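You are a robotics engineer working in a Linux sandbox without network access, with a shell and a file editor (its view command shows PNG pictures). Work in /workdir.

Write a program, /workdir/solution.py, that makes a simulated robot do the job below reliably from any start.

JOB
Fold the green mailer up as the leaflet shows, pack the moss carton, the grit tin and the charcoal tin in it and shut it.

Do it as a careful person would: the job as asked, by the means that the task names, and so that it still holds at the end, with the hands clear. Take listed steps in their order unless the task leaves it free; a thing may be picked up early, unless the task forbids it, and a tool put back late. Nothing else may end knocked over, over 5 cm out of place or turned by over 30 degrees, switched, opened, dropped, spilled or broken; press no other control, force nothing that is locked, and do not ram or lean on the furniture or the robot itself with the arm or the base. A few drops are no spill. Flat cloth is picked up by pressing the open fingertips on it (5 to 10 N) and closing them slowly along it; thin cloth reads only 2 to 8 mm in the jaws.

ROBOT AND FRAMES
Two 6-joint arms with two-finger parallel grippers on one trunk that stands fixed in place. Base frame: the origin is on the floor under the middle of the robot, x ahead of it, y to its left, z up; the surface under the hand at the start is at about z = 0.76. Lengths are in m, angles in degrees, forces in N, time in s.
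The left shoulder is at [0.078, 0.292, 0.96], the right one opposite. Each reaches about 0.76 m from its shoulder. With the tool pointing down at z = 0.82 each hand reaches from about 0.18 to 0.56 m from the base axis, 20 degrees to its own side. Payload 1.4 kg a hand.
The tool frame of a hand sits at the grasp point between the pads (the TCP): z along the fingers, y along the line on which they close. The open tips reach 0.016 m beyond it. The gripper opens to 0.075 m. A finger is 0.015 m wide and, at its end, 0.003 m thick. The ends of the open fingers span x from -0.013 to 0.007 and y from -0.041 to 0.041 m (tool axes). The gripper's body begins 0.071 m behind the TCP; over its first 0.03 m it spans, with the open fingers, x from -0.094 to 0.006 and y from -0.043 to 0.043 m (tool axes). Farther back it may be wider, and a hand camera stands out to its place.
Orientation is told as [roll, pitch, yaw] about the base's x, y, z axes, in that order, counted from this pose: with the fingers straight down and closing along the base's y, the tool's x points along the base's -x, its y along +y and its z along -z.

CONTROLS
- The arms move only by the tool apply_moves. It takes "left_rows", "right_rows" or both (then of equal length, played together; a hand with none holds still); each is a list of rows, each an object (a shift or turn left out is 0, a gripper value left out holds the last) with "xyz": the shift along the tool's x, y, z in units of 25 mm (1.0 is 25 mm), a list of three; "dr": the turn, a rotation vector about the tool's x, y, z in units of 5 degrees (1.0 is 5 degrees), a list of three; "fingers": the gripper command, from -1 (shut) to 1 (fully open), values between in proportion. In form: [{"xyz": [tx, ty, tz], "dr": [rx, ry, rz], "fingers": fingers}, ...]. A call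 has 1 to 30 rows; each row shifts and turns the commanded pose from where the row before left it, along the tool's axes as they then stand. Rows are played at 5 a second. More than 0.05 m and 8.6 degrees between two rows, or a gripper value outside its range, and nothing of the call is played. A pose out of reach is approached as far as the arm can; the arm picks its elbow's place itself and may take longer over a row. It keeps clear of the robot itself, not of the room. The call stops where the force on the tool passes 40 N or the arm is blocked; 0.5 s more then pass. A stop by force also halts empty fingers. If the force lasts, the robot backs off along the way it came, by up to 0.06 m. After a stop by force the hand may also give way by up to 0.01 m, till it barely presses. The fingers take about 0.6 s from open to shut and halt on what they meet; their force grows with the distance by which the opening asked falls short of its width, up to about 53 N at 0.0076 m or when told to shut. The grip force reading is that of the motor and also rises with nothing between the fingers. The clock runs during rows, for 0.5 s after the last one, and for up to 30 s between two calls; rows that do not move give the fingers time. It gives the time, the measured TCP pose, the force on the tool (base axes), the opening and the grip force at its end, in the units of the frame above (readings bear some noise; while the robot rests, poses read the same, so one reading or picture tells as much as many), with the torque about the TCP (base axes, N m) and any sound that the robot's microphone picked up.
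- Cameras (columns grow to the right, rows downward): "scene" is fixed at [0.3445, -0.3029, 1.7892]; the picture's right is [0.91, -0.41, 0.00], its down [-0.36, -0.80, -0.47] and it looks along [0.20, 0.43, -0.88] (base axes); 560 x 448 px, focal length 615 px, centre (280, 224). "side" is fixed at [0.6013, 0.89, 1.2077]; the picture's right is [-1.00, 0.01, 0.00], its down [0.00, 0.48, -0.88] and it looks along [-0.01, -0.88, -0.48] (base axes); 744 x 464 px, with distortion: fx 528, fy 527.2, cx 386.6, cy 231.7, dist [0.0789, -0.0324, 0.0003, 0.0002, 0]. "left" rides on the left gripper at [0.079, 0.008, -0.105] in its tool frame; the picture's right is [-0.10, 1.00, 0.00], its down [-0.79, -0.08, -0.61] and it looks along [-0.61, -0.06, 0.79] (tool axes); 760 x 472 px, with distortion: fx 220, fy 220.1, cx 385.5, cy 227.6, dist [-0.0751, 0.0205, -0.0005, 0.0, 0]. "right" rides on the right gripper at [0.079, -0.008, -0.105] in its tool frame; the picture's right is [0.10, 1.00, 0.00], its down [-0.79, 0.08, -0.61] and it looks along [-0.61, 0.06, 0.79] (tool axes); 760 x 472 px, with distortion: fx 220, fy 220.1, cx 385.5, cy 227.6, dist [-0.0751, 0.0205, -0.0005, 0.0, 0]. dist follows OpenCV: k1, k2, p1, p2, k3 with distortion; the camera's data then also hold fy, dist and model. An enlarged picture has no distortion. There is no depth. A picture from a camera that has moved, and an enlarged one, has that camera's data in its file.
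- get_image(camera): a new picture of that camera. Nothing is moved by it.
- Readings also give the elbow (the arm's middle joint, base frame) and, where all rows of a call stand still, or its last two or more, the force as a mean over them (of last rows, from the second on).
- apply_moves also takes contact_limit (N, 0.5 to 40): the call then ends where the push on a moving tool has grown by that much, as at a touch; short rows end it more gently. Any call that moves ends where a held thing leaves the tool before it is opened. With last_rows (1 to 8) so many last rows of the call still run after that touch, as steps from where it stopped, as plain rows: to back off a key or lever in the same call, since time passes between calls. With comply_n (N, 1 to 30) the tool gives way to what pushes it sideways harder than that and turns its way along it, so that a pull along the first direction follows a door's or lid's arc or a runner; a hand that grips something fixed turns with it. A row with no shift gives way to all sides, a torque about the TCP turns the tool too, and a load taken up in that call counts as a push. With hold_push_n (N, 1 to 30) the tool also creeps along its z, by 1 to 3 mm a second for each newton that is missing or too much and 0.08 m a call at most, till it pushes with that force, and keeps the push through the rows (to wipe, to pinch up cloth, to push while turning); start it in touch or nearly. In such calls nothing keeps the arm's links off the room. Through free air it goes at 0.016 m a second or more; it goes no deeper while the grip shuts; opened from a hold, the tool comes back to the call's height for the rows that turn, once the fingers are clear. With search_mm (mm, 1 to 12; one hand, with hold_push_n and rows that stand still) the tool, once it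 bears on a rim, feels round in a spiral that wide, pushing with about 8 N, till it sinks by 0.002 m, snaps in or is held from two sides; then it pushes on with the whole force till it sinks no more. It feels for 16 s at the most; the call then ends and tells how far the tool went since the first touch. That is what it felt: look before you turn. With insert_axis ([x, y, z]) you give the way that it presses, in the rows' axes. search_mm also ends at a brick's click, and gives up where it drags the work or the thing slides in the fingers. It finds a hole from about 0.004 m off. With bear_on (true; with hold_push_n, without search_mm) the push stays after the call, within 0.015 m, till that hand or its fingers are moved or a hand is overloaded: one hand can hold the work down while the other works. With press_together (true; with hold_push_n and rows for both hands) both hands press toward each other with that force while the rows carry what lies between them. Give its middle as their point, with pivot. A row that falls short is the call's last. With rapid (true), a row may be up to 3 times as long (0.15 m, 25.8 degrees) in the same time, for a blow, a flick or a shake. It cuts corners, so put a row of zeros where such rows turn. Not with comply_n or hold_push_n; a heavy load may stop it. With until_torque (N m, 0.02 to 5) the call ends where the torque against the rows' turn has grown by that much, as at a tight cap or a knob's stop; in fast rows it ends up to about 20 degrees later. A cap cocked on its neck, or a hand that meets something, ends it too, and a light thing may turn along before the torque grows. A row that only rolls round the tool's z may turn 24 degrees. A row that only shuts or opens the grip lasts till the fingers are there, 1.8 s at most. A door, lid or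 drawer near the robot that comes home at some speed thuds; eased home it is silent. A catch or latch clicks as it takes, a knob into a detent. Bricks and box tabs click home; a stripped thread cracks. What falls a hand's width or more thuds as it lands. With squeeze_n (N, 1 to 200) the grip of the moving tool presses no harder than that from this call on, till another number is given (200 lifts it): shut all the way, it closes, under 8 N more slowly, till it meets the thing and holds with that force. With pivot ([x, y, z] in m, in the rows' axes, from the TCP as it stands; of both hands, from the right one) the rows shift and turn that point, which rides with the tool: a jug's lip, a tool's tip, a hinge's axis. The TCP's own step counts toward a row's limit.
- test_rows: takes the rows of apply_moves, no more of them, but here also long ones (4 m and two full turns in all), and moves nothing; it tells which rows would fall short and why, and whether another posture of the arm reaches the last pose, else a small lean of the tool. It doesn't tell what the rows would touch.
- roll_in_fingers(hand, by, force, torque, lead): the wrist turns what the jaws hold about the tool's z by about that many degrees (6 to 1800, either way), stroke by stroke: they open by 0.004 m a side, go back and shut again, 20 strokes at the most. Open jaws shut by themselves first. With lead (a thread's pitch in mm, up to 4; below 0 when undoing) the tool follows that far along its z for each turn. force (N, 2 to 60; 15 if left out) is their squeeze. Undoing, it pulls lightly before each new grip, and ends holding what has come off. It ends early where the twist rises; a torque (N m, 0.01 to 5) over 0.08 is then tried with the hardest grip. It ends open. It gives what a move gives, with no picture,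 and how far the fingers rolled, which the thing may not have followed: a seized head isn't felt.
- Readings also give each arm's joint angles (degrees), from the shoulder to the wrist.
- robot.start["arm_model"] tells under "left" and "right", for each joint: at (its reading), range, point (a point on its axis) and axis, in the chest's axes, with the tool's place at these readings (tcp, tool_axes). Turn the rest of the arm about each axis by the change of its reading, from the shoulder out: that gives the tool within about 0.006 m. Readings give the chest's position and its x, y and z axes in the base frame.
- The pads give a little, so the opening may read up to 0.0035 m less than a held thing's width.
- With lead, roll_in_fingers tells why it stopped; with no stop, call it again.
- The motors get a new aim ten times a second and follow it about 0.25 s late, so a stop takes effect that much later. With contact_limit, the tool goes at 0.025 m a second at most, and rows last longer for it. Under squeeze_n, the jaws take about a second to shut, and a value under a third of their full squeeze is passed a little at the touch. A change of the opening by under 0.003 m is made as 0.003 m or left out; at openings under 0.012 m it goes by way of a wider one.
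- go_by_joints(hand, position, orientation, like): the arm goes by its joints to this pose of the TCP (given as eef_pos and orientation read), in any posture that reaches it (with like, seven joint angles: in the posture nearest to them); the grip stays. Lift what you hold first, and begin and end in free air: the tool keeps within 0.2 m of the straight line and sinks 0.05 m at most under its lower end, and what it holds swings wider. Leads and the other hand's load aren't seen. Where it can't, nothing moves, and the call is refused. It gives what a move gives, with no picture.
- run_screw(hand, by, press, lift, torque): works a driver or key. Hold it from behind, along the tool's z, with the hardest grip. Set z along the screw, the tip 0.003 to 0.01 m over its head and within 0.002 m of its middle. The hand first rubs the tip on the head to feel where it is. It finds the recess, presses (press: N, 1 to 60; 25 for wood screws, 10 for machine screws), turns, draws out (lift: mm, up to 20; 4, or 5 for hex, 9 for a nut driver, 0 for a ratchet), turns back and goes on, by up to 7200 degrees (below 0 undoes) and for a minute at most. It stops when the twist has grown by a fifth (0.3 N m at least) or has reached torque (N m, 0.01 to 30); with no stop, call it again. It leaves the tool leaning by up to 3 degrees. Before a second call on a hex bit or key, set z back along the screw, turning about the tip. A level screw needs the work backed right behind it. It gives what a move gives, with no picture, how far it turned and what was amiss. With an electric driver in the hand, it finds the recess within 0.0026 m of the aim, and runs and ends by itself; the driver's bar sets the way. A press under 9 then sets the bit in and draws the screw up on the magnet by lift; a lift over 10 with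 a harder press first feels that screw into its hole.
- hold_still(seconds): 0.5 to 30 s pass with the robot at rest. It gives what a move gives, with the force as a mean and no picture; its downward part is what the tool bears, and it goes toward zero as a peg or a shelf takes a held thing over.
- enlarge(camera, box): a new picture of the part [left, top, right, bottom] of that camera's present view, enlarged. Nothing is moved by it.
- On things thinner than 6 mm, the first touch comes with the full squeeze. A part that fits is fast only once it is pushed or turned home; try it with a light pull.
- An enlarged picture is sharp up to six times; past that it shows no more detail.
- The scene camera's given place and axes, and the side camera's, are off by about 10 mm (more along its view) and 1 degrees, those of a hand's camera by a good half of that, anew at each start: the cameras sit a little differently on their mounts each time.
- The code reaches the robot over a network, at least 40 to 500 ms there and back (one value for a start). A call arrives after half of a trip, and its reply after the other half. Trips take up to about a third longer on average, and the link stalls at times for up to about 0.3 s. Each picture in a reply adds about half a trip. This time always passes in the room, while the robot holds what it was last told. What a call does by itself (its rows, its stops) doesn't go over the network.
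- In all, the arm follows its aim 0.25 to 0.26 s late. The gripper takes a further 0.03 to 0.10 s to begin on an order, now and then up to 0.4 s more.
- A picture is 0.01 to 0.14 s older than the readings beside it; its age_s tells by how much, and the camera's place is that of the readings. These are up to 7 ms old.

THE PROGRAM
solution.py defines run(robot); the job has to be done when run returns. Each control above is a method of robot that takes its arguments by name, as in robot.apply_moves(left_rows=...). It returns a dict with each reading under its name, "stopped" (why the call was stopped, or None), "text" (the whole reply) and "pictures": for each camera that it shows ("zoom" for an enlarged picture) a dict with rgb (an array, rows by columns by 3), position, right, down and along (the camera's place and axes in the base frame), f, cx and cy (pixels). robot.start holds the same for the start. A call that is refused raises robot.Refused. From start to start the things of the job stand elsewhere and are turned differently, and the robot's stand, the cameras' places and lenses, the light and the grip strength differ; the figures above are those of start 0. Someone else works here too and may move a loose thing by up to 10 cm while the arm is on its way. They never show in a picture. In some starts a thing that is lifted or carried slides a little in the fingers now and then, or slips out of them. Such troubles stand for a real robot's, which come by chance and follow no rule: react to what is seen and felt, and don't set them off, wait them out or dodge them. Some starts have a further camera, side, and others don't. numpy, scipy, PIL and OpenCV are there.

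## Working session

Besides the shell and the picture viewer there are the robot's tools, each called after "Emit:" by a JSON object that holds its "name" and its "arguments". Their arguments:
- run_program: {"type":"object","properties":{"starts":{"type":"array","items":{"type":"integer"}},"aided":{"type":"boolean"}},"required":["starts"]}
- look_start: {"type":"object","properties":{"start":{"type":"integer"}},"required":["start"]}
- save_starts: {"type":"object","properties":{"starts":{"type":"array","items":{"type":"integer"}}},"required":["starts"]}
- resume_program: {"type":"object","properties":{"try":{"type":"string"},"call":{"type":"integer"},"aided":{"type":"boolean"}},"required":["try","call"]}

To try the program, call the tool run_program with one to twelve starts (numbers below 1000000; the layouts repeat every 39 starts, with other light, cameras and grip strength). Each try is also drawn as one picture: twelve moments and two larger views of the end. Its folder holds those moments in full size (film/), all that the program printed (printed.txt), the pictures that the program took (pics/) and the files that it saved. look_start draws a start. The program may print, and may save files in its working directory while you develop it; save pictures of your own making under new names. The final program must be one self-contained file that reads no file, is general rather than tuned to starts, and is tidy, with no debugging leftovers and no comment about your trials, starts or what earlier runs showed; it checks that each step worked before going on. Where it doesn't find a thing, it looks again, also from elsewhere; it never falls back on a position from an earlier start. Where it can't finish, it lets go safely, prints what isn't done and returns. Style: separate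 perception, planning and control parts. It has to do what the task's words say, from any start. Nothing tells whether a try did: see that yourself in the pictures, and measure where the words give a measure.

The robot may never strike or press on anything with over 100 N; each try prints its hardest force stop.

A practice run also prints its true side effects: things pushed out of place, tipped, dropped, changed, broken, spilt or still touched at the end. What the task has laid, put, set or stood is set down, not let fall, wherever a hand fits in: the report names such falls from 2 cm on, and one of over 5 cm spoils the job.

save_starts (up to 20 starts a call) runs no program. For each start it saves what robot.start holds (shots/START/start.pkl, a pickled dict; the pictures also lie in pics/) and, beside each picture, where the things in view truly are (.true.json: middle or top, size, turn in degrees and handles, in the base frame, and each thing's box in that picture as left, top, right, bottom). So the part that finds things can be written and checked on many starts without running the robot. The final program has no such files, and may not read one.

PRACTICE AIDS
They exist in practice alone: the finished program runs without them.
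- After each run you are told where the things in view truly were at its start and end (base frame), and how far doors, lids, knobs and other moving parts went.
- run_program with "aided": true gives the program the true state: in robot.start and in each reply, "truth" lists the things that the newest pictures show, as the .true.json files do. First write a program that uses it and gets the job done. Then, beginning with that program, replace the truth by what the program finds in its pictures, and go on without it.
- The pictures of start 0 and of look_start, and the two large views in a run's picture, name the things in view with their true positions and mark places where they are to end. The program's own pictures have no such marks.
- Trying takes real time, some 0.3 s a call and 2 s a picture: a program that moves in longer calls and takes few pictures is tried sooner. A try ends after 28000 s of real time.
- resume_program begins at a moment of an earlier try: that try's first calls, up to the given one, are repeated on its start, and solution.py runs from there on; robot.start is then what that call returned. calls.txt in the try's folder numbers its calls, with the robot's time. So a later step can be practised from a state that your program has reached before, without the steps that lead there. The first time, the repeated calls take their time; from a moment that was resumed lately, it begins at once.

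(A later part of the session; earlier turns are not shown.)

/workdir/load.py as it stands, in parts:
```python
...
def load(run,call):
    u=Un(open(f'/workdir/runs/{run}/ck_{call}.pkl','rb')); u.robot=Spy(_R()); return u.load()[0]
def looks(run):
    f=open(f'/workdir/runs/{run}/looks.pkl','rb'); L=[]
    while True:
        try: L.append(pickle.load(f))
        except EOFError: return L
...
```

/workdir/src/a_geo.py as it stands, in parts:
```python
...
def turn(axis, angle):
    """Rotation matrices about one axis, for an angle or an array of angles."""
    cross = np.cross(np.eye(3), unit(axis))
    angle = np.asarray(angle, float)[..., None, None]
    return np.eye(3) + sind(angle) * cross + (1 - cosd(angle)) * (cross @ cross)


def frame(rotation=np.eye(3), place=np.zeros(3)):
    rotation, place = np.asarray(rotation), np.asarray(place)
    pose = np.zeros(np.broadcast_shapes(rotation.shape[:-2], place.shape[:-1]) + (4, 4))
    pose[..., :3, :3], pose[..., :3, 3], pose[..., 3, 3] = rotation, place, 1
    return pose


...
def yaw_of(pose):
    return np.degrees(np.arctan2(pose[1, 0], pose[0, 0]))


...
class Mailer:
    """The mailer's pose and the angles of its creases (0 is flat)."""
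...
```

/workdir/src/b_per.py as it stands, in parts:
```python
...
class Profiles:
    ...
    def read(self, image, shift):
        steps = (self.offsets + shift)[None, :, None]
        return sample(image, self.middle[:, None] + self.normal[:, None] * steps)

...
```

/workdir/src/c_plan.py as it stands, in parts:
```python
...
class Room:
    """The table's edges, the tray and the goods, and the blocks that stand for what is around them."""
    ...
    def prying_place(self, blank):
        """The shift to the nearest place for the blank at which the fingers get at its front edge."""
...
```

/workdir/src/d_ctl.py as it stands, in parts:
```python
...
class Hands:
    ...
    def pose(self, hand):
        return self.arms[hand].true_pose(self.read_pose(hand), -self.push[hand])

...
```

```bash
cd /workdir; cat > a_.py <<'E'
import pickle,glob,sys
for s in (1,4,7,9,20):
    f=open(f'runs/064_start{s}/looks.pkl','rb'); last=None; out=[]
    while True:
        try: d=pickle.load(f)
        except EOFError: break
        A=d['truth'][1]; k=tuple(round(A[n]) for n in ('front','back','left front ear','left back ear','right front ear','right back ear'))
        if k[2]>30 and A['right outer']<5 and k!=last: out.append(f"{d['call']}:{k}")
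        last=k
    print(s,' '.join(out).replace(', ',','))
E
python3 a_.py; cat fake.py | head -120; cat fall
```

```text
1 199:(89,74,74,0,-8,0) 207:(89,66,74,76,-8,0) 215:(90,66,74,76,-8,0) 219:(87,67,74,76,-8,-1) 226:(90,67,74,76,-8,-1) 233:(90,67,74,76,75,0) 241:(90,66,74,76,75,78) 273:(87,93,74,88,75,77) 347:(85,77,74,76,75,78) 354:(90,76,74,76,75,78)
4 176:(89,74,78,-1,-1,-1) 184:(89,66,78,79,-1,-1) 192:(90,66,78,79,-1,-1) 196:(84,66,78,79,-1,-1) 203:(90,66,78,79,-1,-1) 210:(90,66,78,79,77,-1) 218:(90,66,78,79,71,79) 250:(84,93,78,89,76,79) 332:(84,93,78,88,76,78)
7 191:(89,76,78,-1,-1,-1) 198:(89,67,78,73,-1,-1) 206:(85,68,78,73,-1,-1) 210:(85,67,78,73,-1,-2) 217:(90,68,78,73,-1,-2) 225:(90,68,78,73,78,-1) 232:(90,68,78,73,71,73) 264:(85,93,78,86,78,72) 314:(85,87,78,79,86,86) 418:(86,93,77,91,78,71)
9 192:(89,73,76,-1,-1,-1) 199:(89,67,76,72,-1,-1) 207:(85,67,76,72,0,-1) 211:(85,67,76,72,-1,-1) 218:(89,67,76,72,-1,-1) 225:(89,67,76,72,75,-1) 232:(89,67,76,72,74,75)
20 174:(89,74,80,0,-1,0) 182:(89,66,80,76,-1,-1) 190:(84,67,80,76,-1,-1) 194:(84,66,80,76,-1,-1) 201:(90,67,80,76,-1,-1) 208:(90,67,80,76,75,0) 216:(90,67,80,76,73,78)
# offline kinematic stand-in: python3 fake.py STARTS [-v] [-e] [-mSEED]
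import sys,pickle,time,traceback,glob
exec(''.join(open(f).read() for f in sorted(glob.glob('src/*.py'))))
from scipy.spatial.transform import Rotation as Rot
np.set_printoptions(suppress=True,linewidth=200,precision=1)
L=pickle.load(open('layouts.pkl','rb')); V='-v' in sys.argv; SEED=[int(a[2:]) for a in sys.argv if a.startswith('-m')]
def angles_of(R,m):
    R=m.pose[:3,:3].T@R@Arm.DOWN; a=Rot.from_matrix(R).as_euler('YXZ',degrees=True); return np.round([-a[0],a[1],a[2]]).astype(int).tolist()
class FakeHands(Hands):
    t=0; thing=.0025
    def put(s,h,T,op):
        e=Rot.from_matrix(T[:3,:3]@Arm.DOWN).as_euler('xyz',degrees=True); s.reading=dict(s.reading); s.reading.update({h+'_orientation':e,h+'_eef_pos':T[:3,3],h+'_opening':max(op,s.thing)})
    def view(s,*a): return None
    def anchor(s,*a): pass
    def grip(s,h,o,rest=4,**k):
        t=s.thing; s.thing=.066 if k.get('squeeze_n')==12 else t; Hands.grip(s,h,o,rest,**k); s.thing=t
    def play(s,steps,rest=2,**o):
        s.t+=.2*(max(map(len,steps.values()))+rest)+.8
        for h,a in steps.items():
            for q,op in a:
                T=s.arms[h].forward(q); d=difference(s.aim[h],T); assert norm(d[:3])<.05 and norm(d[3:])<8.6,d
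                s.aim[h]=T; s.opening[h]=op
            s.put(h,T,op)
    def follow(s,*st,**k):
        Hands.follow(s,*st,**k)
        if any(x.ways[-1].point is PALM for x in st): s.clicks+=2
        for x in st: a=s.arms[x.hand]; q=a.joints_at(x.poses[-1]); s.put(x.hand,a.forward(q-a.SAG*sum(a.torques(q,-x.ways[-1].push))),x.ways[-1].opening)
def locate_good(v,n,p,*a): j.hands.thing=GOODS[n][1]; return p,1
class FakeJob(Job):
    def look(s,*a,**k):
        if not s.hands.laden: s.hands.thing=.0025
    def find_goods(s): pass
    def survey(s):
        for h in SIDE: s.park(h)
        s.mailer=Mailer(s.lay['blank']); s.planner.room=Room(s.lay['front'],s.lay['left']); s.room.tray=s.lay['tray']; s.hands.cameras['scene']=1
        s.room.goods={n:frame(turn(Z,y),[*c[:2],.726]) for n,(c,y) in s.lay['goods'].items()}
        g=np.random.default_rng([*SEED,st])
        while SEED:
            m=s.mailer.moved(frame(place=[*unit(g.normal(0,1,2))*g.uniform(.04,.1),0])@s.mailer.pose@frame(turn(Z,g.normal(0,10)))); o=EDGES.placed(m,Z)[0]
            if s.room.clearance(m)>0 and m.pose[0,3]>s.room.front+.06 and o[:,0].max()<s.room.front+.55 and o[:,1].max()<s.room.left+.02: s.mailer=m; break
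    def go(s,hand,pose,*a,**k):
        Job.go(s,hand,pose,*a,**k)
    def approach(s,st):
        if V: print('    ',st.hand[0],np.round(carry(inverse(s.mailer.pose),st.ways[1].place)*1000),angles_of(st.rotation,s.mailer),'m %.1f'%(st.margin*1000))
        s.worst=min(s.worst,st.margin); Job.approach(s,st)
        if '-f' in sys.argv: s.note+=' %s%.0f'%(st.hand[0],max(norm(w.push) for w in st.ways))
    def pick_up(s,n,st): s.worst=min(s.worst,st.margin); return Job.pick_up(s,n,st)
    def put_down(s,n,st,k): s.worst=min(s.worst,st.margin); s.note+='' if k else '*'; return Job.put_down(s,n,st,k)
    def attempt(s,step):
        if any(a.startswith('-u') and step.goal.startswith(a[2:]) for a in sys.argv): raise Trouble('')
        s.worst=.099; t=time.time(); s.note=''; act=step.action
        def action():
            try: act()
            except Trouble as e:
                s.note+='!'+traceback.extract_tb(sys.exc_info()[2])[-2].name+':'+traceback.extract_tb(sys.exc_info()[2])[-1].name
                if '-e' in sys.argv:
                    for a in CALLS[-2:]: P('  !',step.goal,a[0],explain(s.planner,*a))
                raise
        if V: P(step.goal)
        r=Job.attempt(s,step._replace(action=action)); t=time.time()-t
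        if s.note or s.worst<-.003 or t>6: out.append('%s%s%s%s'%(''.join(w[0] for w in step.goal.split() if w!='the')[:4],s.note,'' if s.worst>-.003 else '%.0f'%(s.worst*1000),'/%.0fs'%t if t>6 else ''))
        return r
def explain(p,hand,ways,choices,other=None):
    arm=p.arms[hand]; R=choices[0]; T={}
    for i,w in enumerate(ways):
        P=w.poses(R); q=arm.joints_at(P); T[i,'reach']=np.minimum(arm.leeway(arm.motor_aim(P,w.push,w.point)),arm.leeway(q))/1000-.005
        q=np.nan_to_num(q); c,r=arm.balls(q,w.opening); need=r+p.keep
        for n,b in zip(['table','beam','bench','rtab','leaf','tray'],[p.room.table]+p.room.around+p.room.on_tray):
            T[i,n]=(b.gaps(c)-need)[:,FINGERS if 'table' in w.touch and n in('table','tray') else 0:].min(1)
        for n,f in w.mailer.frames.items():
            l=(c-f[:3,3])@f[:3,:3]; g=np.hypot(np.maximum(PANELS[n].outside(l),0),l[...,2])-CARD/2-need
            if n not in w.touch: T[i,n+'/f']=g[:,:FINGERS].min(1)
            T[i,n]=g[:,FINGERS:].min(1)
        if other is not None: T[i,'arm']=sphere_gaps(c,r,*other)-p.APART
    K=list(T); M=np.array([T[k] for k in K]); b=M.min(0).argmax()
    return 'best %s: '%angles_of(R[b],ways[0].mailer)+' '.join('%d:%s=%.0f'%(*K[i],M[i,b]*1000) for i in np.argsort(M[:,b])[:5])
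_st=Planner.strokes; CALLS=[]
def strokes(p,*a):
    CALLS.append(a); return _st(p,*a)
Planner.strokes=strokes
P=print
if not V: print=lambda *a,**k:None
class R:
    def hold_still(s,seconds): j.hands.t+=seconds; return j.hands.reading
for st in map(int,sys.argv[1].split(',')):
    r=R(); r.start=pickle.load(open(f'shots/{st}/start.pkl','rb')); j=FakeJob(r); j.hands.__class__=FakeHands; j.lay=L[st]; out=[]
    try: j.work(); j.release()
    except Trouble as e: out.append('FAILED %s'%e)
    P(st,np.round(j.mailer.pose[:2,3]*1000),'%.0fs'%j.hands.t,' '.join(out),flush=True)
#!/bin/bash
export OMP_NUM_THREADS=1
(python3 fake.py 0,2,4,6,8,10,12,14,16,18,20,22,24 "$@" > f1.txt 2>&1 & python3 fake.py 1,3,5,7,9,11,13,15,17,19,21,23 "$@" > f2.txt 2>&1; wait); cat f1.txt f2.txt | cut -c1-220
```

```bash
cd /workdir; for s in 1 4 7 9 20 11 15; do grep  "lift_back r" runs/064_start$s/log.txt | head -1 | cut -c1-120;  grep -A30 "lift_back r" runs/064_start$s/log.txt | grep LOOK | sed -n 2p | cut -c1-100; done; ./lg 064_start0 38 122; sed -n 1,148p src/a_geo.py | grep -n "def \|^[A-Z_]* =" 
```

```text
   139 lift_back r [-10 -65   3] err [-0.8  0.8  1.6] P [  1.3   0.1 -17.3] op 0.0 
149 240s LOOK ag0.79 [405  43] 9 e0.7/0.0 mv6  FR=71 BA=31
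   117 lift_back r [-10 -65   3] err [-1.9 -0.6  1.2] P [ -0.7  -0.2 -14.8] op 0.0 
127 274s LOOK ag0.78 [433  35] 2 e0.7/-0.3 mv31  FR=76 BA=30
   132 lift_back r [-25 -65   3] err [-0.7  2.1  1.1] P [  0.7   0.1 -15.5] op 0.0 
142 226s LOOK ag0.84 [435  83] 2 e1.3/0.0 mv30  FR=75 BA=32
   134 lift_back r [-25 -65   3] err [-1.  -1.1  0.9] P [  0.3   0.7 -16. ] op 0.0 
144 225s LOOK ag0.84 [437  93] 0 e0.3/0.6 mv33  FR=77 BA=31
   115 lift_back r [-10 -65   3] err [-0.2  0.   1.2] P [  0.1   0.1 -14.2] op 0.0 
125 204s LOOK ag0.86 [429  99] 2 e0.4/0.0 mv27  FR=79 BA=32
   155 lift_back r [-25 -65   3] err [-1.7  1.9  1.6] P [  0.4   0.2 -15.2] op 0.0 
165 271s LOOK ag0.61 [427 178] 1 e0.7/0.1 mv28 TILT7 FR=85(75) BA=12(21)
   142 lift_back r [-25 -65   3] err [-1.9  0.7  2.3] P [ -0.9  -0.5 -14.2] op 0.0 
154 258s LOOK ag0.55 [414 205] -1 e2.0/-0.4 mv33 TILT6 FR=85(77) BA=13(21)
== raise the front wall 38 60s
43 lever l [-66 28 3] e[-2 3 2] P[0.2 -0.4 -18] op 74.7
45 lever l [-36 28 -7] e[18 9 -9] P[-1.6 -0.1 -16] op 2.2
46 lever l [-51 28 33] e[-3 0 -4] P[0.3 0.2 1.0] op 74.7
49 88s LOOK ag0.92 [482 215] 1 e0.8/-0.0 mv13
54 lever l [-65 28 3] e[-2 1 2] P[-0.1 0.3 -18] op 74.7
56 lever l [-36 28 -7] e[13 4 -4] P[-1.5 -0.1 -19] op 28.8
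57 lever l [-51 28 33] e[-1 0 -3] P[-0.1 0.1 0.2] op 75.0
60 111s LOOK ag0.92 [477 216] 1 e0.5/0.3 mv6 FR=5
64 117s LOOK ag0.94 [477 217] 1 e0.1/0.3 mv0 FR=3
68 124s LOOK ag0.91 [477 216] 1 e0.2/0.3 mv0 FR=5
69 press_on l [12 0 3] e[3 3 1] P[-0.3 0.2 -22] op 0.0
72 128s LOOK ag0.91 [477 217] 1 e0.3/0.3 mv0 FR=4
74 run r [-110 -50 29] e[-4 -1 -10] P[2.5 -1.2 4.0] op 55.5
75 run r [-98 -50 43] e[-10 -2 -14] P[2.8 -0.9 3.5] op 55.2
76 run r [-81 -50 51] e[-20 -3 -14] P[0.0 0.0 0.0] op 55.2
FAILED 76 Bump ['raise_front', 'perform', 'run', 'follow', 'follow', 'play']
RECOVER 76
77 ease l [14 3 6] e[2 -1 3] P[-0.5 0.3 -0.5] op 0.0
82 147s LOOK ag0.88 [488 213] 5 e0.4/0.3 mv19 FR=25
anchor 85 r [4. -2.4 10.4] [-2. -5. 0.8]
88 158s LOOK ag0.93 [488 214] 5 e0.5/0.3 mv0 FR=24
== raise the front wall 88 158s
93 press_on l [12 45 3] e[1 3 0] P[-0.3 0.3 -22] op 0.0
98 run r [-105 -50 26] e[1 -1 -2] P[1.0 -0.5 1.1] op 55.2
99 run r [-94 -50 37] e[-1 -1 -3] P[1.5 -0.4 2.1] op 55.2
100 run r [-81 -50 47] e[-4 -3 -6] P[2.7 0.3 1.0] op 55.2
101 run r [-69 -50 53] e[-10 -4 -10] P[2.1 -0.6 3.6] op 55.2
102 run r [-57 -50 55] e[-15 -6 -11] P[4.6 1.1 -1.3] op 55.5
103 run r [-45 -50 53] e[-16 -7 -11] P[3.8 0.8 -0.0] op 55.2
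103 run r [-33 -50 49] e[-27 -7 -7] P[3.8 0.8 -0.0] op 55.2
FAILED 103 NoWay('a pose is out of reach') ['raise_front', 'perform', 'run', 'follow', 'follow']
RECOVER 103
104 ease l [12 48 5] e[1 -1 1] P[-0.4 0.3 -0.2] op 0.0
106 ease r [-7 -53 68] e[-4 -3 -5] P[-1.8 -1.2 4.4] op 54.9
110 193s LOOK ag0.85 [522 224] 19 e0.6/0.2 mv61 TILT1 FR=63
115 204s LOOK ag0.87 [526 225] 20 e0.6/-0.4 mv4 FR=54
== raise the front wall 115 204s
FAILED 115 NoWay('no hand gets at the place') ['raise_front', 'first_of']
RECOVER 115
120 212s LOOK ag0.88 [526 225] 20 e0.5/-0.4 mv0 FR=54
22:SIDE = {'left': 1, 'right': -1}
23:OTHER = {'left': 'right', 'right': 'left'}
25:TABLE = 0.72
26:TABLE_WIDTH = 0.92
27:TRAY = np.array([0.13, 0.0575])
28:TRAY_FLOOR = 0.006
29:GOODS = {'moss carton': (0.072, 0.046, 0.020), 'grit tin': (0.062, 0.042, 0.019),
31:ROUND = ['charcoal tin']
32:TRAY_SLOTS = {'grit tin': -0.082, 'moss carton': 0., 'charcoal tin': 0.082}
47:def mm(*values):
51:def norm(v):
55:def limited(v, length):
59:def unit(v):
64:def sind(angle):
68:def cosd(angle):
72:def turn(axis, angle):
79:def frame(rotation=np.eye(3), place=np.zeros(3)):
86:def rotate(rotation, vector):
90:def carry(pose, point):
94:def inverse(pose):
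99:def hinge(point, axis, angle):
105:def motion(shift_and_turn):
111:def difference(start, end):
117:def blend(start, end, share):
121:def on_table(x, y, yaw):
125:def yaw_of(pose):
129:def wrap(angle, period=360):
133:def beads(start, end, radius, count):
138:TIP = mm(0, 0, 16)
139:PALM = mm(6, 0, -63)
140:WIDE = 0.075
141:FINGER_BALLS = np.array([
147:HAND_BALLS = np.vstack([
```

```bash
cd /workdir; cat > a_.py <<'E'
import pickle,glob,sys
exec(''.join(open(f).read() for f in sorted(glob.glob('src/*.py'))))
L=pickle.load(open('layouts.pkl','rb'))
for s in sorted(L,key=lambda s:L[s]['front']):
    l=L[s]; R=Room(l['front'],l['left']); R.tray=l['tray']; R.goods={n:frame(turn(Z,y),[*c[:2],.726]) for n,(c,y) in l['goods'].items()}
    m=Mailer(l['blank']); sh=R.prying_place(m)
    print(s,'front %.2f left %.2f'%(l['front'],l['left']),np.round(m.pose[:2,3],3),'%.0f'%yaw_of(m.pose),'shift',np.round(sh[:2]*1000),'tray',np.round(l['tray'][:2,3],2),'%.0f'%yaw_of(l['tray']))
E
python3 a_.py; for s in 1 4 7 9 11 15 20; do echo $s; ./lg 064_start$s 38 135 | sed -n '/== raise the front/,/== set the/p' | grep "lever\|LOOK\|press_on" | grep -v "mv[012] FR=[0-9]$" | awk '{printf "%s | ", $0} END {print ""}' | sed 's/LOOK ag[0-9.]* //g; s/P\[[^]]*\]//g' | cut -c1-900; done
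```

```text
6 front 0.17 left 0.56 [0.337 0.257] 27 shift [ 80. -15.] tray [ 0.36 -0.16] -101
21 front 0.17 left 0.55 [0.362 0.154] 15 shift [40.  0.] tray [ 0.32 -0.24] 7
15 front 0.18 left 0.65 [0.3   0.289] -6 shift [110. -60.] tray [ 0.31 -0.08] 163
1 front 0.18 left 0.44 [0.292 0.037] -30 shift [130.   0.] tray [ 0.37 -0.28] 7
13 front 0.20 left 0.64 [0.357 0.225] -18 shift [60.  0.] tray [ 0.38 -0.12] -28
5 front 0.21 left 0.58 [0.353 0.237] 26 shift [70.  0.] tray [ 0.4  -0.13] -150
11 front 0.21 left 0.55 [0.362 0.157] -12 shift [60.  0.] tray [ 0.43 -0.2 ] -120
20 front 0.21 left 0.46 [0.402 0.104] 3 shift [10.  0.] tray [ 0.34 -0.27] -81
22 front 0.22 left 0.43 [0.377 0.072] -4 shift [40.  0.] tray [ 0.38 -0.32] -72
19 front 0.23 left 0.47 [0.347 0.003] 31 shift [70. 15.] tray [ 0.4  -0.29] -169
14 front 0.24 left 0.43 [0.325 0.075] -13 shift [100.   0.] tray [ 0.39 -0.31] 154
18 front 0.24 left 0.45 [0.334 0.058] -6 shift [80.  0.] tray [ 0.44 -0.32] 94
3 front 0.25 left 0.54 [0.342 0.125] -19 shift [80.  0.] tray [ 0.45 -0.22] 56
7 front 0.26 left 0.46 [0.433 0.141] 61 shift [-20.   0.] tray [ 0.47 -0.27] -138
17 front 0.26 left 0.58 [0.419 0.242] 20 shift [0. 0.] tray [ 0.46 -0.18] 85
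23 front 0.26 left 0.60 [0.455 0.198] 30 shift [-40.   0.] tray [ 0.43 -0.1 ] 161
24 front 0.26 left 0.57 [0.472 0.187] -9 shift [-50.   0.] tray [ 0.48 -0.19] -110
4 front 0.26 left 0.43 [0.412 0.052] 29 shift [10.  0.] tray [ 0.44 -0.3 ] 22
10 front 0.27 left 0.47 [0.445 0.153] -9 shift [-30.   0.] tray [ 0.5  -0.29] 95
2 front 0.28 left 0.49 [0.394 0.064] -24 shift [30.  0.] tray [ 0.47 -0.29] -145
8 front 0.28 left 0.44 [0.397 0.034] -21 shift [20.  0.] tray [ 0.44 -0.32] -149
12 front 0.28 left 0.57 [0.431 0.264] 14 shift [-10. -30.] tray [ 0.41 -0.2 ] -163
16 front 0.28 left 0.59 [0.423 0.254] 34 shift [-10. -15.] tray [ 0.43 -0.12] -173
9 front 0.32 left 0.49 [0.448 0.122] -1 shift [0. 0.] tray [ 0.46 -0.24] -20
0 front 0.36 left 0.66 [0.494 0.217] 0 shift [-10.   0.] tray [ 0.6 -0.1] -5
1
49 82s [402 29] -34 e1.3/0.1 mv21 | 60 94s [415 37] -35 e0.7/0.4 mv2 | 69 lever l [-66 50 3] e[-3 -1 2]  op 74.9 | 71 lever l [-36 50 -7] e[-4 -1 2]  op 60.8 | 72 lever l [-51 50 33] e[-3 -1 -4]  op 74.9 | 84 press_on r [12 -45 3] e[2 -1 2]  op 0.0 | 100 161s [414 37] -35 e0.7/0.3 mv0 FR=71 | 
4
43 lever l [-66 28 3] e[-2 -1 2]  op 74.9 | 45 lever l [-36 28 -7] e[7 -2 -3]  op 40.2 | 46 lever l [-51 28 33] e[-3 1 -3]  op 74.9 | 49 111s [417 51] 30 e0.5/0.1 mv3 FR=9 | 53 118s [417 51] 30 e0.3/0.1 mv0 FR=8? | 57 128s [417 51] 30 e0.3/0.1 mv0 FR=10 | 58 press_on l [12 45 3] e[2 2 1]  op 0.0 | 77 167s [418 52] 30 e0.5/0.3 mv1 FR=75 | 
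7
49 79s [416 129] 58 e0.8/0.2 mv4 | 58 lever l [-66 28 3] e[0 -2 2]  op 74.6 | 60 lever l [-36 28 -7] e[5 -3 0]  op 54.1 | 61 lever l [-51 28 33] e[-1 0 -2]  op 74.9 | 64 104s [417 130] 58 e0.8/0.2 mv1 FR=12 | 68 109s [417 130] 58 e0.8/0.2 mv0 FR=11 | 72 116s [417 130] 58 e0.8/0.2 mv0 FR=12 | 73 press_on l [12 45 3] e[3 -1 0]  op 0.0 | 92 146s [418 130] 58 e1.2/0.2 mv0 FR=77 | 
9
43 lever l [-65 28 3] e[-5 4 1]  op 74.9 | FAILED 44 Bump ['raise_front', 'lever', 'grip', 'play'] | 49 75s [458 112] -2 e0.8/0.5 mv3 | 60 lever l [-66 28 3] e[-4 4 2]  op 75.0 | 62 lever l [-36 28 -7] e[-3 4 2]  op 61.0 | 63 lever l [-51 28 33] e[-1 1 -4]  op 75.0 | 75 press_on l [24 20 3] e[0 3 2]  op 0.0 | 94 147s [457 112] -2 e0.3/-0.2 mv1 FR=78 | 
11
50 81s [404 150] -13 e0.2/-0.9 mv14 | 61 94s [415 152] -13 e0.5/-0.2 mv2 | 70 lever l [-66 28 3] e[-5 -2 -1]  op 74.7 | 72 lever l [-36 28 -7] e[7 -3 -10]  op 18.0 | 73 lever l [-51 28 33] e[-2 -2 -3]  op 74.7 | 76 122s [409 153] -13 e0.4/-0.0 mv6 FR=3 | 81 lever l [-65 28 3] e[-3 -3 -1]  op 74.7 | 83 lever l [-36 28 -7] e[7 -4 -8]  op 24.9 | 84 lever l [-51 28 33] e[-2 -2 -3]  op 75.0 | 87 145s [404 152] -13 e0.5/-0.2 mv5 FR=5 | 96 press_on r [12 -45 3] e[2 0 1]  op 0.0 | 115 187s [406 152] -14 e0.9/-0.7 mv3 FR=76 | 
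15
49 78s [404 240] -4 e0.3/-0.0 mv15 | 58 lever l [-66 28 3] e[-5 -1 0]  op 74.8 | 60 lever l [-36 28 -7] e[6 -4 -6]  op 32.8 | 61 lever l [-51 28 33] e[-2 -3 -4]  op 75.0 | 64 106s [401 239] -3 e0.4/0.2 mv4 FR=5 | 69 lever l [-65 28 3] e[-5 -2 0]  op 75.0 | 71 lever l [-36 28 -7] e[-4 -2 0]  op 60.9 | 72 lever l [-51 28 33] e[-2 -2 -2]  op 74.8 | 84 press_on r [12 -45 3] e[2 -3 1]  op 0.0 | 103 173s [404 240] -4 e0.9/0.3 mv4 FR=77 | 
20
43 lever l [-66 28 3] e[-2 0 1]  op 75.0 | 45 lever l [-36 28 -7] e[2 -2 -2]  op 46.5 | 46 lever l [-51 28 33] e[-5 0 -4]  op 74.5 | 58 press_on l [12 45 3] e[0 3 1]  op 0.0 | 77 128s [401 94] 2 e0.5/0.1 mv1 FR=79 | 
```

```bash
cd /workdir; for s in 4 20 11 9; do echo $s; ./lg 064_start$s 55 116 | sed -n '/press_on/,/== set the/p' | grep " run " | sed 's/ run [lr]//; s/ op.*//' | awk '{printf "%s | ", $0} END {print ""}' | cut -c1-700; done; sed -n 1,60p src/b_per.py | grep -n "def " ; grep -n "def align" -A32 src/b_per.py
```

```text
4
63 [-106 -50 31] e[-2 1 -4] P[1.3 -1.2 5] | 64 [-93 -50 43] e[-8 2 -8] P[1.0 -1.6 7] | 65 [-78 -50 51] e[-8 2 -5] P[1.7 -1.1 4.5] | 66 [-63 -50 54] e[-7 2 0] P[2.5 -0.6 1.9] | 67 [-49 -50 54] e[-1 2 4] P[1.9 -0.4 0.9] | 68 [-35 -50 50] e[1 2 7] P[2.0 -0.2 -1.2] | 69 [-22 -50 42] e[6 2 8] P[1.4 -0.1 -2.1] | 70 [-22 -50 42] e[11 2 8] P[1.2 0.1 -2.9] | 71 [-22 -50 42] e[15 2 8] P[0.5 -0.1 -2.4] | 72 [-22 -50 42] e[14 2 7] P[0.6 -0.1 -2.2] | 74 [-89 -50 52] e[0 0 -2] P[0.4 0.2 -0.8] | 
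20
63 [-109 -50 30] e[-2 1 -4] P[2.5 -1.3 4.0] | 64 [-96 -50 44] e[-6 2 -8] P[1.7 -2.4 6] | 65 [-80 -50 51] e[-10 2 -5] P[2.5 -1.9 4.5] | 66 [-65 -50 54] e[-7 3 2] P[3.4 -0.3 -0.1] | 67 [-50 -50 54] e[-4 4 7] P[3.2 0.1 -1.9] | 68 [-35 -50 50] e[2 5 9] P[2.0 -0.1 -1.9] | 69 [-22 -50 42] e[7 7 12] P[1.4 0.1 -3.2] | 70 [-22 -50 42] e[12 9 13] P[1.6 0.5 -4.7] | 71 [-22 -50 42] e[16 11 15] P[1.4 0.5 -5] | 72 [-22 -50 42] e[18 13 16] P[0.6 -0.2 -4.0] | 74 [-90 -50 53] e[0 -1 -1] P[0.5 0.5 -1.1] | 
11
101 [-110 50 28] e[-3 1 -4] P[2.2 0.3 3.5] | 102 [-98 50 43] e[-8 2 -7] P[2.3 0.2 4.6] | 103 [-81 50 51] e[-13 2 -5] P[3.4 -0.8 2.0] | 104 [-66 50 54] e[-10 1 -2] P[3.4 -0.5 0.8] | 105 [-50 50 54] e[-5 0 0] P[3.2 -0.5 -1.0] | 106 [-35 50 50] e[-2 -1 2] P[2.2 0.2 -0.8] | 107 [-22 50 42] e[2 -2 4] P[1.1 0.4 -1.5] | 108 [-22 50 42] e[6 -1 5] P[1.0 0.4 -2.0] | 109 [-22 50 42] e[10 -1 5] P[0.5 0.5 -1.6] | 110 [-22 50 42] e[10 -1 3] P[0.2 0.8 -1.0] | 112 [-90 50 53] e[-1 -2 -1] P[-0.6 1.1 2.2] | 
9
80 [-108 -50 31] e[1 0 -6] P[1.4 -1.2 4.3] | 81 [-95 -50 44] e[-4 -1 -10] P[1.1 -1.8 6] | 82 [-79 -50 52] e[-4 -3 -6] P[1.6 -0.8 3.9] | 83 [-64 -50 54] e[-9 -4 -1] P[3.8 0.8 -0.6] | 84 [-49 -50 54] e[-5 -5 2] P[3.4 1.2 -2.0] | 85 [-35 -50 50] e[-1 -5 4] P[3.1 1.7 -3.9] | 86 [-22 -50 42] e[2 -3 7] P[1.3 0.8 -2.0] | 87 [-22 -50 42] e[5 -2 9] P[1.9 1.4 -4.0] | 88 [-22 -50 42] e[10 0 10] P[1.7 1.4 -4.5] | 89 [-22 -50 42] e[13 3 10] P[0.9 0.7 -3.5] | 91 [-90 -50 53] e[0 -1 -4] P[-0.1 -0.2 0.7] | 
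7:def sample(image, pixels):
17:    def __init__(self, picture):
31:    def pixels(self, points, pose=None):
42:    def framed(self, pixels, border=4):
46:    def sees(self, points, pose=None):
56:    def from_above(self, xs, ys, height=TABLE):
99:def align(match, spread, radii, start=None):
100-    """Fit parameters with Gaussian priors to edges that are sought ever closer to the model.
101-
102-    match(x, radius) finds the edges and returns a function that gives the model's distances
103-    from them in pixels. Returns the parameters, their information matrix and the distances.
104-    """
105-    spread = np.asarray(spread, float)
106-    x = np.zeros(len(spread)) if start is None else start
107-    for radius in radii:
108-        distances = match(x, radius)
109-        misses = distances(x)
110-        slopes = np.stack([distances(x + step) - misses for step in np.diag(spread * 1e-3)], 1) * 1e3
111-        scale, change = max(0.8, radius / 5), np.zeros(len(x))
112-        for _ in range(8):
113-            weights = 1 / (1 + ((misses + slopes @ change) / scale) ** 2) / (2 * scale) ** 2
114-            information = slopes.T @ (slopes * weights[:, None]) + np.eye(len(x))
115-            change = -np.linalg.solve(information, slopes.T @ (weights * misses) + x / spread)
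116-        x = x + change * spread
117-    return x, information / np.outer(spread, spread), distances(x)
118-
119-
120-class Edges:
121-    """Points along the outlines of the mailer's panels, as they lie in the blank."""
122-
123-    def __init__(self, spacing=0.006):
124-        rows = []
125-        for index, (name, panel) in enumerate(PANELS.items()):
126-            for start, end, normal in zip(panel.outline, np.roll(panel.outline, -1, 0), panel.normals):
127-                count = max(1, round(norm(end - start) / spacing))
128-                for share in (np.arange(count) + 0.5) / count:
129-                    point = start + (end - start) * share
130-                    notch = name == 'front' and abs(point[1]) < 0.014 and point[0] < -0.1
131-                    tab = abs(point[1]) > 0.225 and 0.015 < abs(point[0]) < 0.044
```

```bash
cd /workdir; for s in 0 1 4 7 9 11 15 20; do echo -n "$s: "; grep "^==" runs/064_start$s/log.txt | awk '{printf "%s/%s ", $(NF-2), $NF} END {print ""}' | awk '{print $3,$6,$10,$NF}'; stat -c %y runs/064_start$s/log.txt | cut -c12-19; done; nproc
```

```text
0: 158s/455 220s/665  228s/694
22:24:25
1: 161s/500 273s/885 387s/1314 652s/2392
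22:52:25
4: 167s/483 316s/972 465s/1502 897s/3080
23:04:25
7: 146s/456 262s/865 379s/1307 710s/2604
22:56:46
9: 80s/223 225s/713 329s/1071 805s/2873
23:04:26
11: 187s/590 286s/946 377s/1229 377s/1229
22:32:31
15: 173s/524 290s/908 419s/1332 611s/1924
22:45:33
20: 128s/387 237s/757 351s/1188 683s/2537
22:56:17
2
```

```bash
cd /workdir; ./lg 064_start20 308 378 | cut -c1-175 | grep -v "latch r.*P\[.* -\?[0-9.]*\] op 12" | sed 's/lfe=[0-9]* lbe=[0-9]* //'; ./lg 064_start9 245 262 | sed 's/lfe=[0-9]* lbe=[0-9]* //'
```

```text
308 ease l [19 91 41] e[-1 1 -1] P[-0.4 -0.1 -0.0] op 2.0
313 498s LOOK ag0.73 [440 103] 3 e1.3/-0.2 mv4 FR=85? BA=81? rfe=49(85) rbe=-20(83) ro=69(64) rt=72(43) ri=33(68)
318 508s LOOK ag0.83 [439 103] 3 e1.1/-0.1 mv0 FR=85 BA=76? rfe=49? rbe=71? ro=49? rt=71(42) ri=35?
== lock the right inner wall 318 508s
322 514s LOOK ag0.87 [439 103] 3 e1.2/-0.1 mv0 FR=85 BA=76 rfe=49(82) rbe=73? ro=49? rt=71? ri=36(66)
323 grip l [-60 45 37] e[1 0 3] P[0.4 -0.8 -1.1] op 31.9
325 run l [-56 45 37] e[1 0 2] P[-0.5 0.6 2.3] op 2.5
326 bear_down l [-56 45 37] e[2 1 3] P[-0.3 -0.2 -12] op 2.5
329 522s LOOK ag0.87 [441 103] 3 e1.0/0.1 mv1 FR=90 BA=75 rfe=50(86) rbe=73? ro=47? rt=72? ri=36(66)
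332 roll_over r [20 -54 57] e[9 -12 15] P[4.7 4.2 -10] op 44.2 | box [-0.2 -1] 0 FR=89 BA=77 rfe=88 rbe=123 ro=74 rt=43 ri=67
333 let_go l [-56 45 37] e[1 1 1] P[-0.2 -0.2 0.2] op 2.5
335 let_go l [-54 45 87] e[-1 3 -3] P[-0.1 -0.3 0.6] op 32.5
338 535s LOOK ag0.88 [440 103] 3 e1.4/0.1 mv1 FR=87 BA=77 rfe=92(87) rbe=90(123) ro=75 rt=66(43) ri=42(67)
342 540s LOOK ag0.78 [441 103] 3 e0.4/0.3 mv1 FR=86? BA=77 rfe=92(87) rbe=91(123) ro=75 rt=62(43) ri=47(67)
343 grip l [32 99 43] e[0 1 3] P[0.7 -0.3 -1.7] op 32.5
345 run l [21 91 35] e[2 0 5] P[0.4 0.0 0.5] op 2.0
346 bear_down l [21 91 35] e[3 -2 6] P[0.4 0.2 -9] op 2.0
349 549s LOOK ag0.73 [443 106] 3 e0.5/0.1 mv3 FR=86? BA=92? rfe=92(88) rbe=90 ro=77 rt=68(41) ri=44(79)
351 roll_over r [20 -72 22] e[19 1 37] P[5 2.2 -9] op 28.8 | box [5. 1.1] 3 rfe=89 rbe=89 ro=85 rt=4 ri=124
353 latch r [20 -90 16] e[22 14 42] P[-0.0 -0.1 -3.0] op 23.5 | box [8.5 7.9] 4 rfe=89 rbe=89 ro=86 rt=-4 ri=133 rw=4
355 latch r [20 -90 9] e[27 19 38] P[-0.0 -0.6 -4.7] op 27.7 | box [12.5 7.6] 7 rfe=89 rbe=90 ro=89 rt=-8 ri=143 rw=12
358 latch r [-39 -90 70] e[23 10 28] P[-2.0 0.1 -4.7] op 13.7 | box [12.4 6.6] 7 rfe=90 rbe=90 ro=90 rt=28 ri=133 rw=4
STOP 359 row 12 (right hand): the arm was blocked; the commanded pose is now the measured one ('l', [4.0, 1.0, 1.0], [-0.0, -8.0]) ('r', [0.0, -1.0, 7.0], [-0.0, -18.0])
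360 latch r [-39 -90 70] e[21 10 11] P[0.0 0.0 0.0] op 9.8 | box [15.7 10.4] 5 rfe=90 rbe=90 ro=90 rt=56 ri=123 rw=4
FAILED 360 Bump ['roll_over', 'latch', 'follow', 'follow', 'play']
RECOVER 360
STOP 361 row 1 (right hand): the held thing left the tool; the commanded pose is now the measured one ('l', [1.0, 2.0], [0.0, 0.0]) ('r', [-1.0, 1.0], [0.0, 0.0])
366 567s LOOK ag0.84 [458 117] 6 e1.4/-0.1 mv25 FR=87? BA=91? LI=-11? lfe=79 lbe=90(81) rfe=86(90) rbe=90 ro=90 rt=68(52) ri=44(123) rw=4
anchor 368 l [-0. 0.2 1.9] [-0.1 0.4 -0.1]
369 ease r [6 -90 69] e[-2 -3 -7] P[-1.7 -0.5 1.9] op 11.5
370 ease r [-12 -93 98] e[-1 -2 -7] P[-1.0 -0.3 1.8] op 11.5
anchor 372 r [0.4 -0.8 2.8] [0.6 0.4 0]
377 599s LOOK ag0.00 [458 117] 6 e441.5/1.9 mv0 TILT50 FR=87 BA=91 LI=-11 lfe=79 lbe=90(76) rfe=86(90) rbe=90 ro=90 rt=68(53) ri=44(122) rw=4
== lock the right inner wall 378 609s
anchor 380 l [-2.5 0.6 -0.1] [0.1 0.3 -0.1]
247 roll_over r [20 -56 70] e[0 -1 3] P[1.7 1.1 -5] op 41.9 | box [0.1 -0.7] 0 FR=89 BA=65 rfe=90 rbe=98 ro=90 rt=63 ri=32
248 let_go l [-57 45 37] e[2 0 2] P[0.0 -0.3 -1.1] op 2.4
250 let_go l [-55 45 87] e[-2 0 -2] P[-0.2 0.9 2.8] op 32.3
253 415s LOOK ag0.92 [443 94] 0 e0.7/0.1 mv1 FR=89 BA=66 rfe=90 rbe=93(98) ro=90 rt=64 ri=31
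257 419s LOOK ag0.89 [442 94] 0 e0.6/-0.0 mv1 FR=89 BA=65 rfe=90 rbe=95 ro=91 rt=66 ri=29(32)
258 grip l [42 101 47] e[0 -1 3] P[0.3 -0.0 -0.9] op 32.3
260 run l [21 91 35] e[4 -2 6] P[0.5 0.1 -0.8] op 2.1
261 bear_down l [21 91 35] e[6 -3 8] P[-0.0 0.3 -9] op 2.1
```

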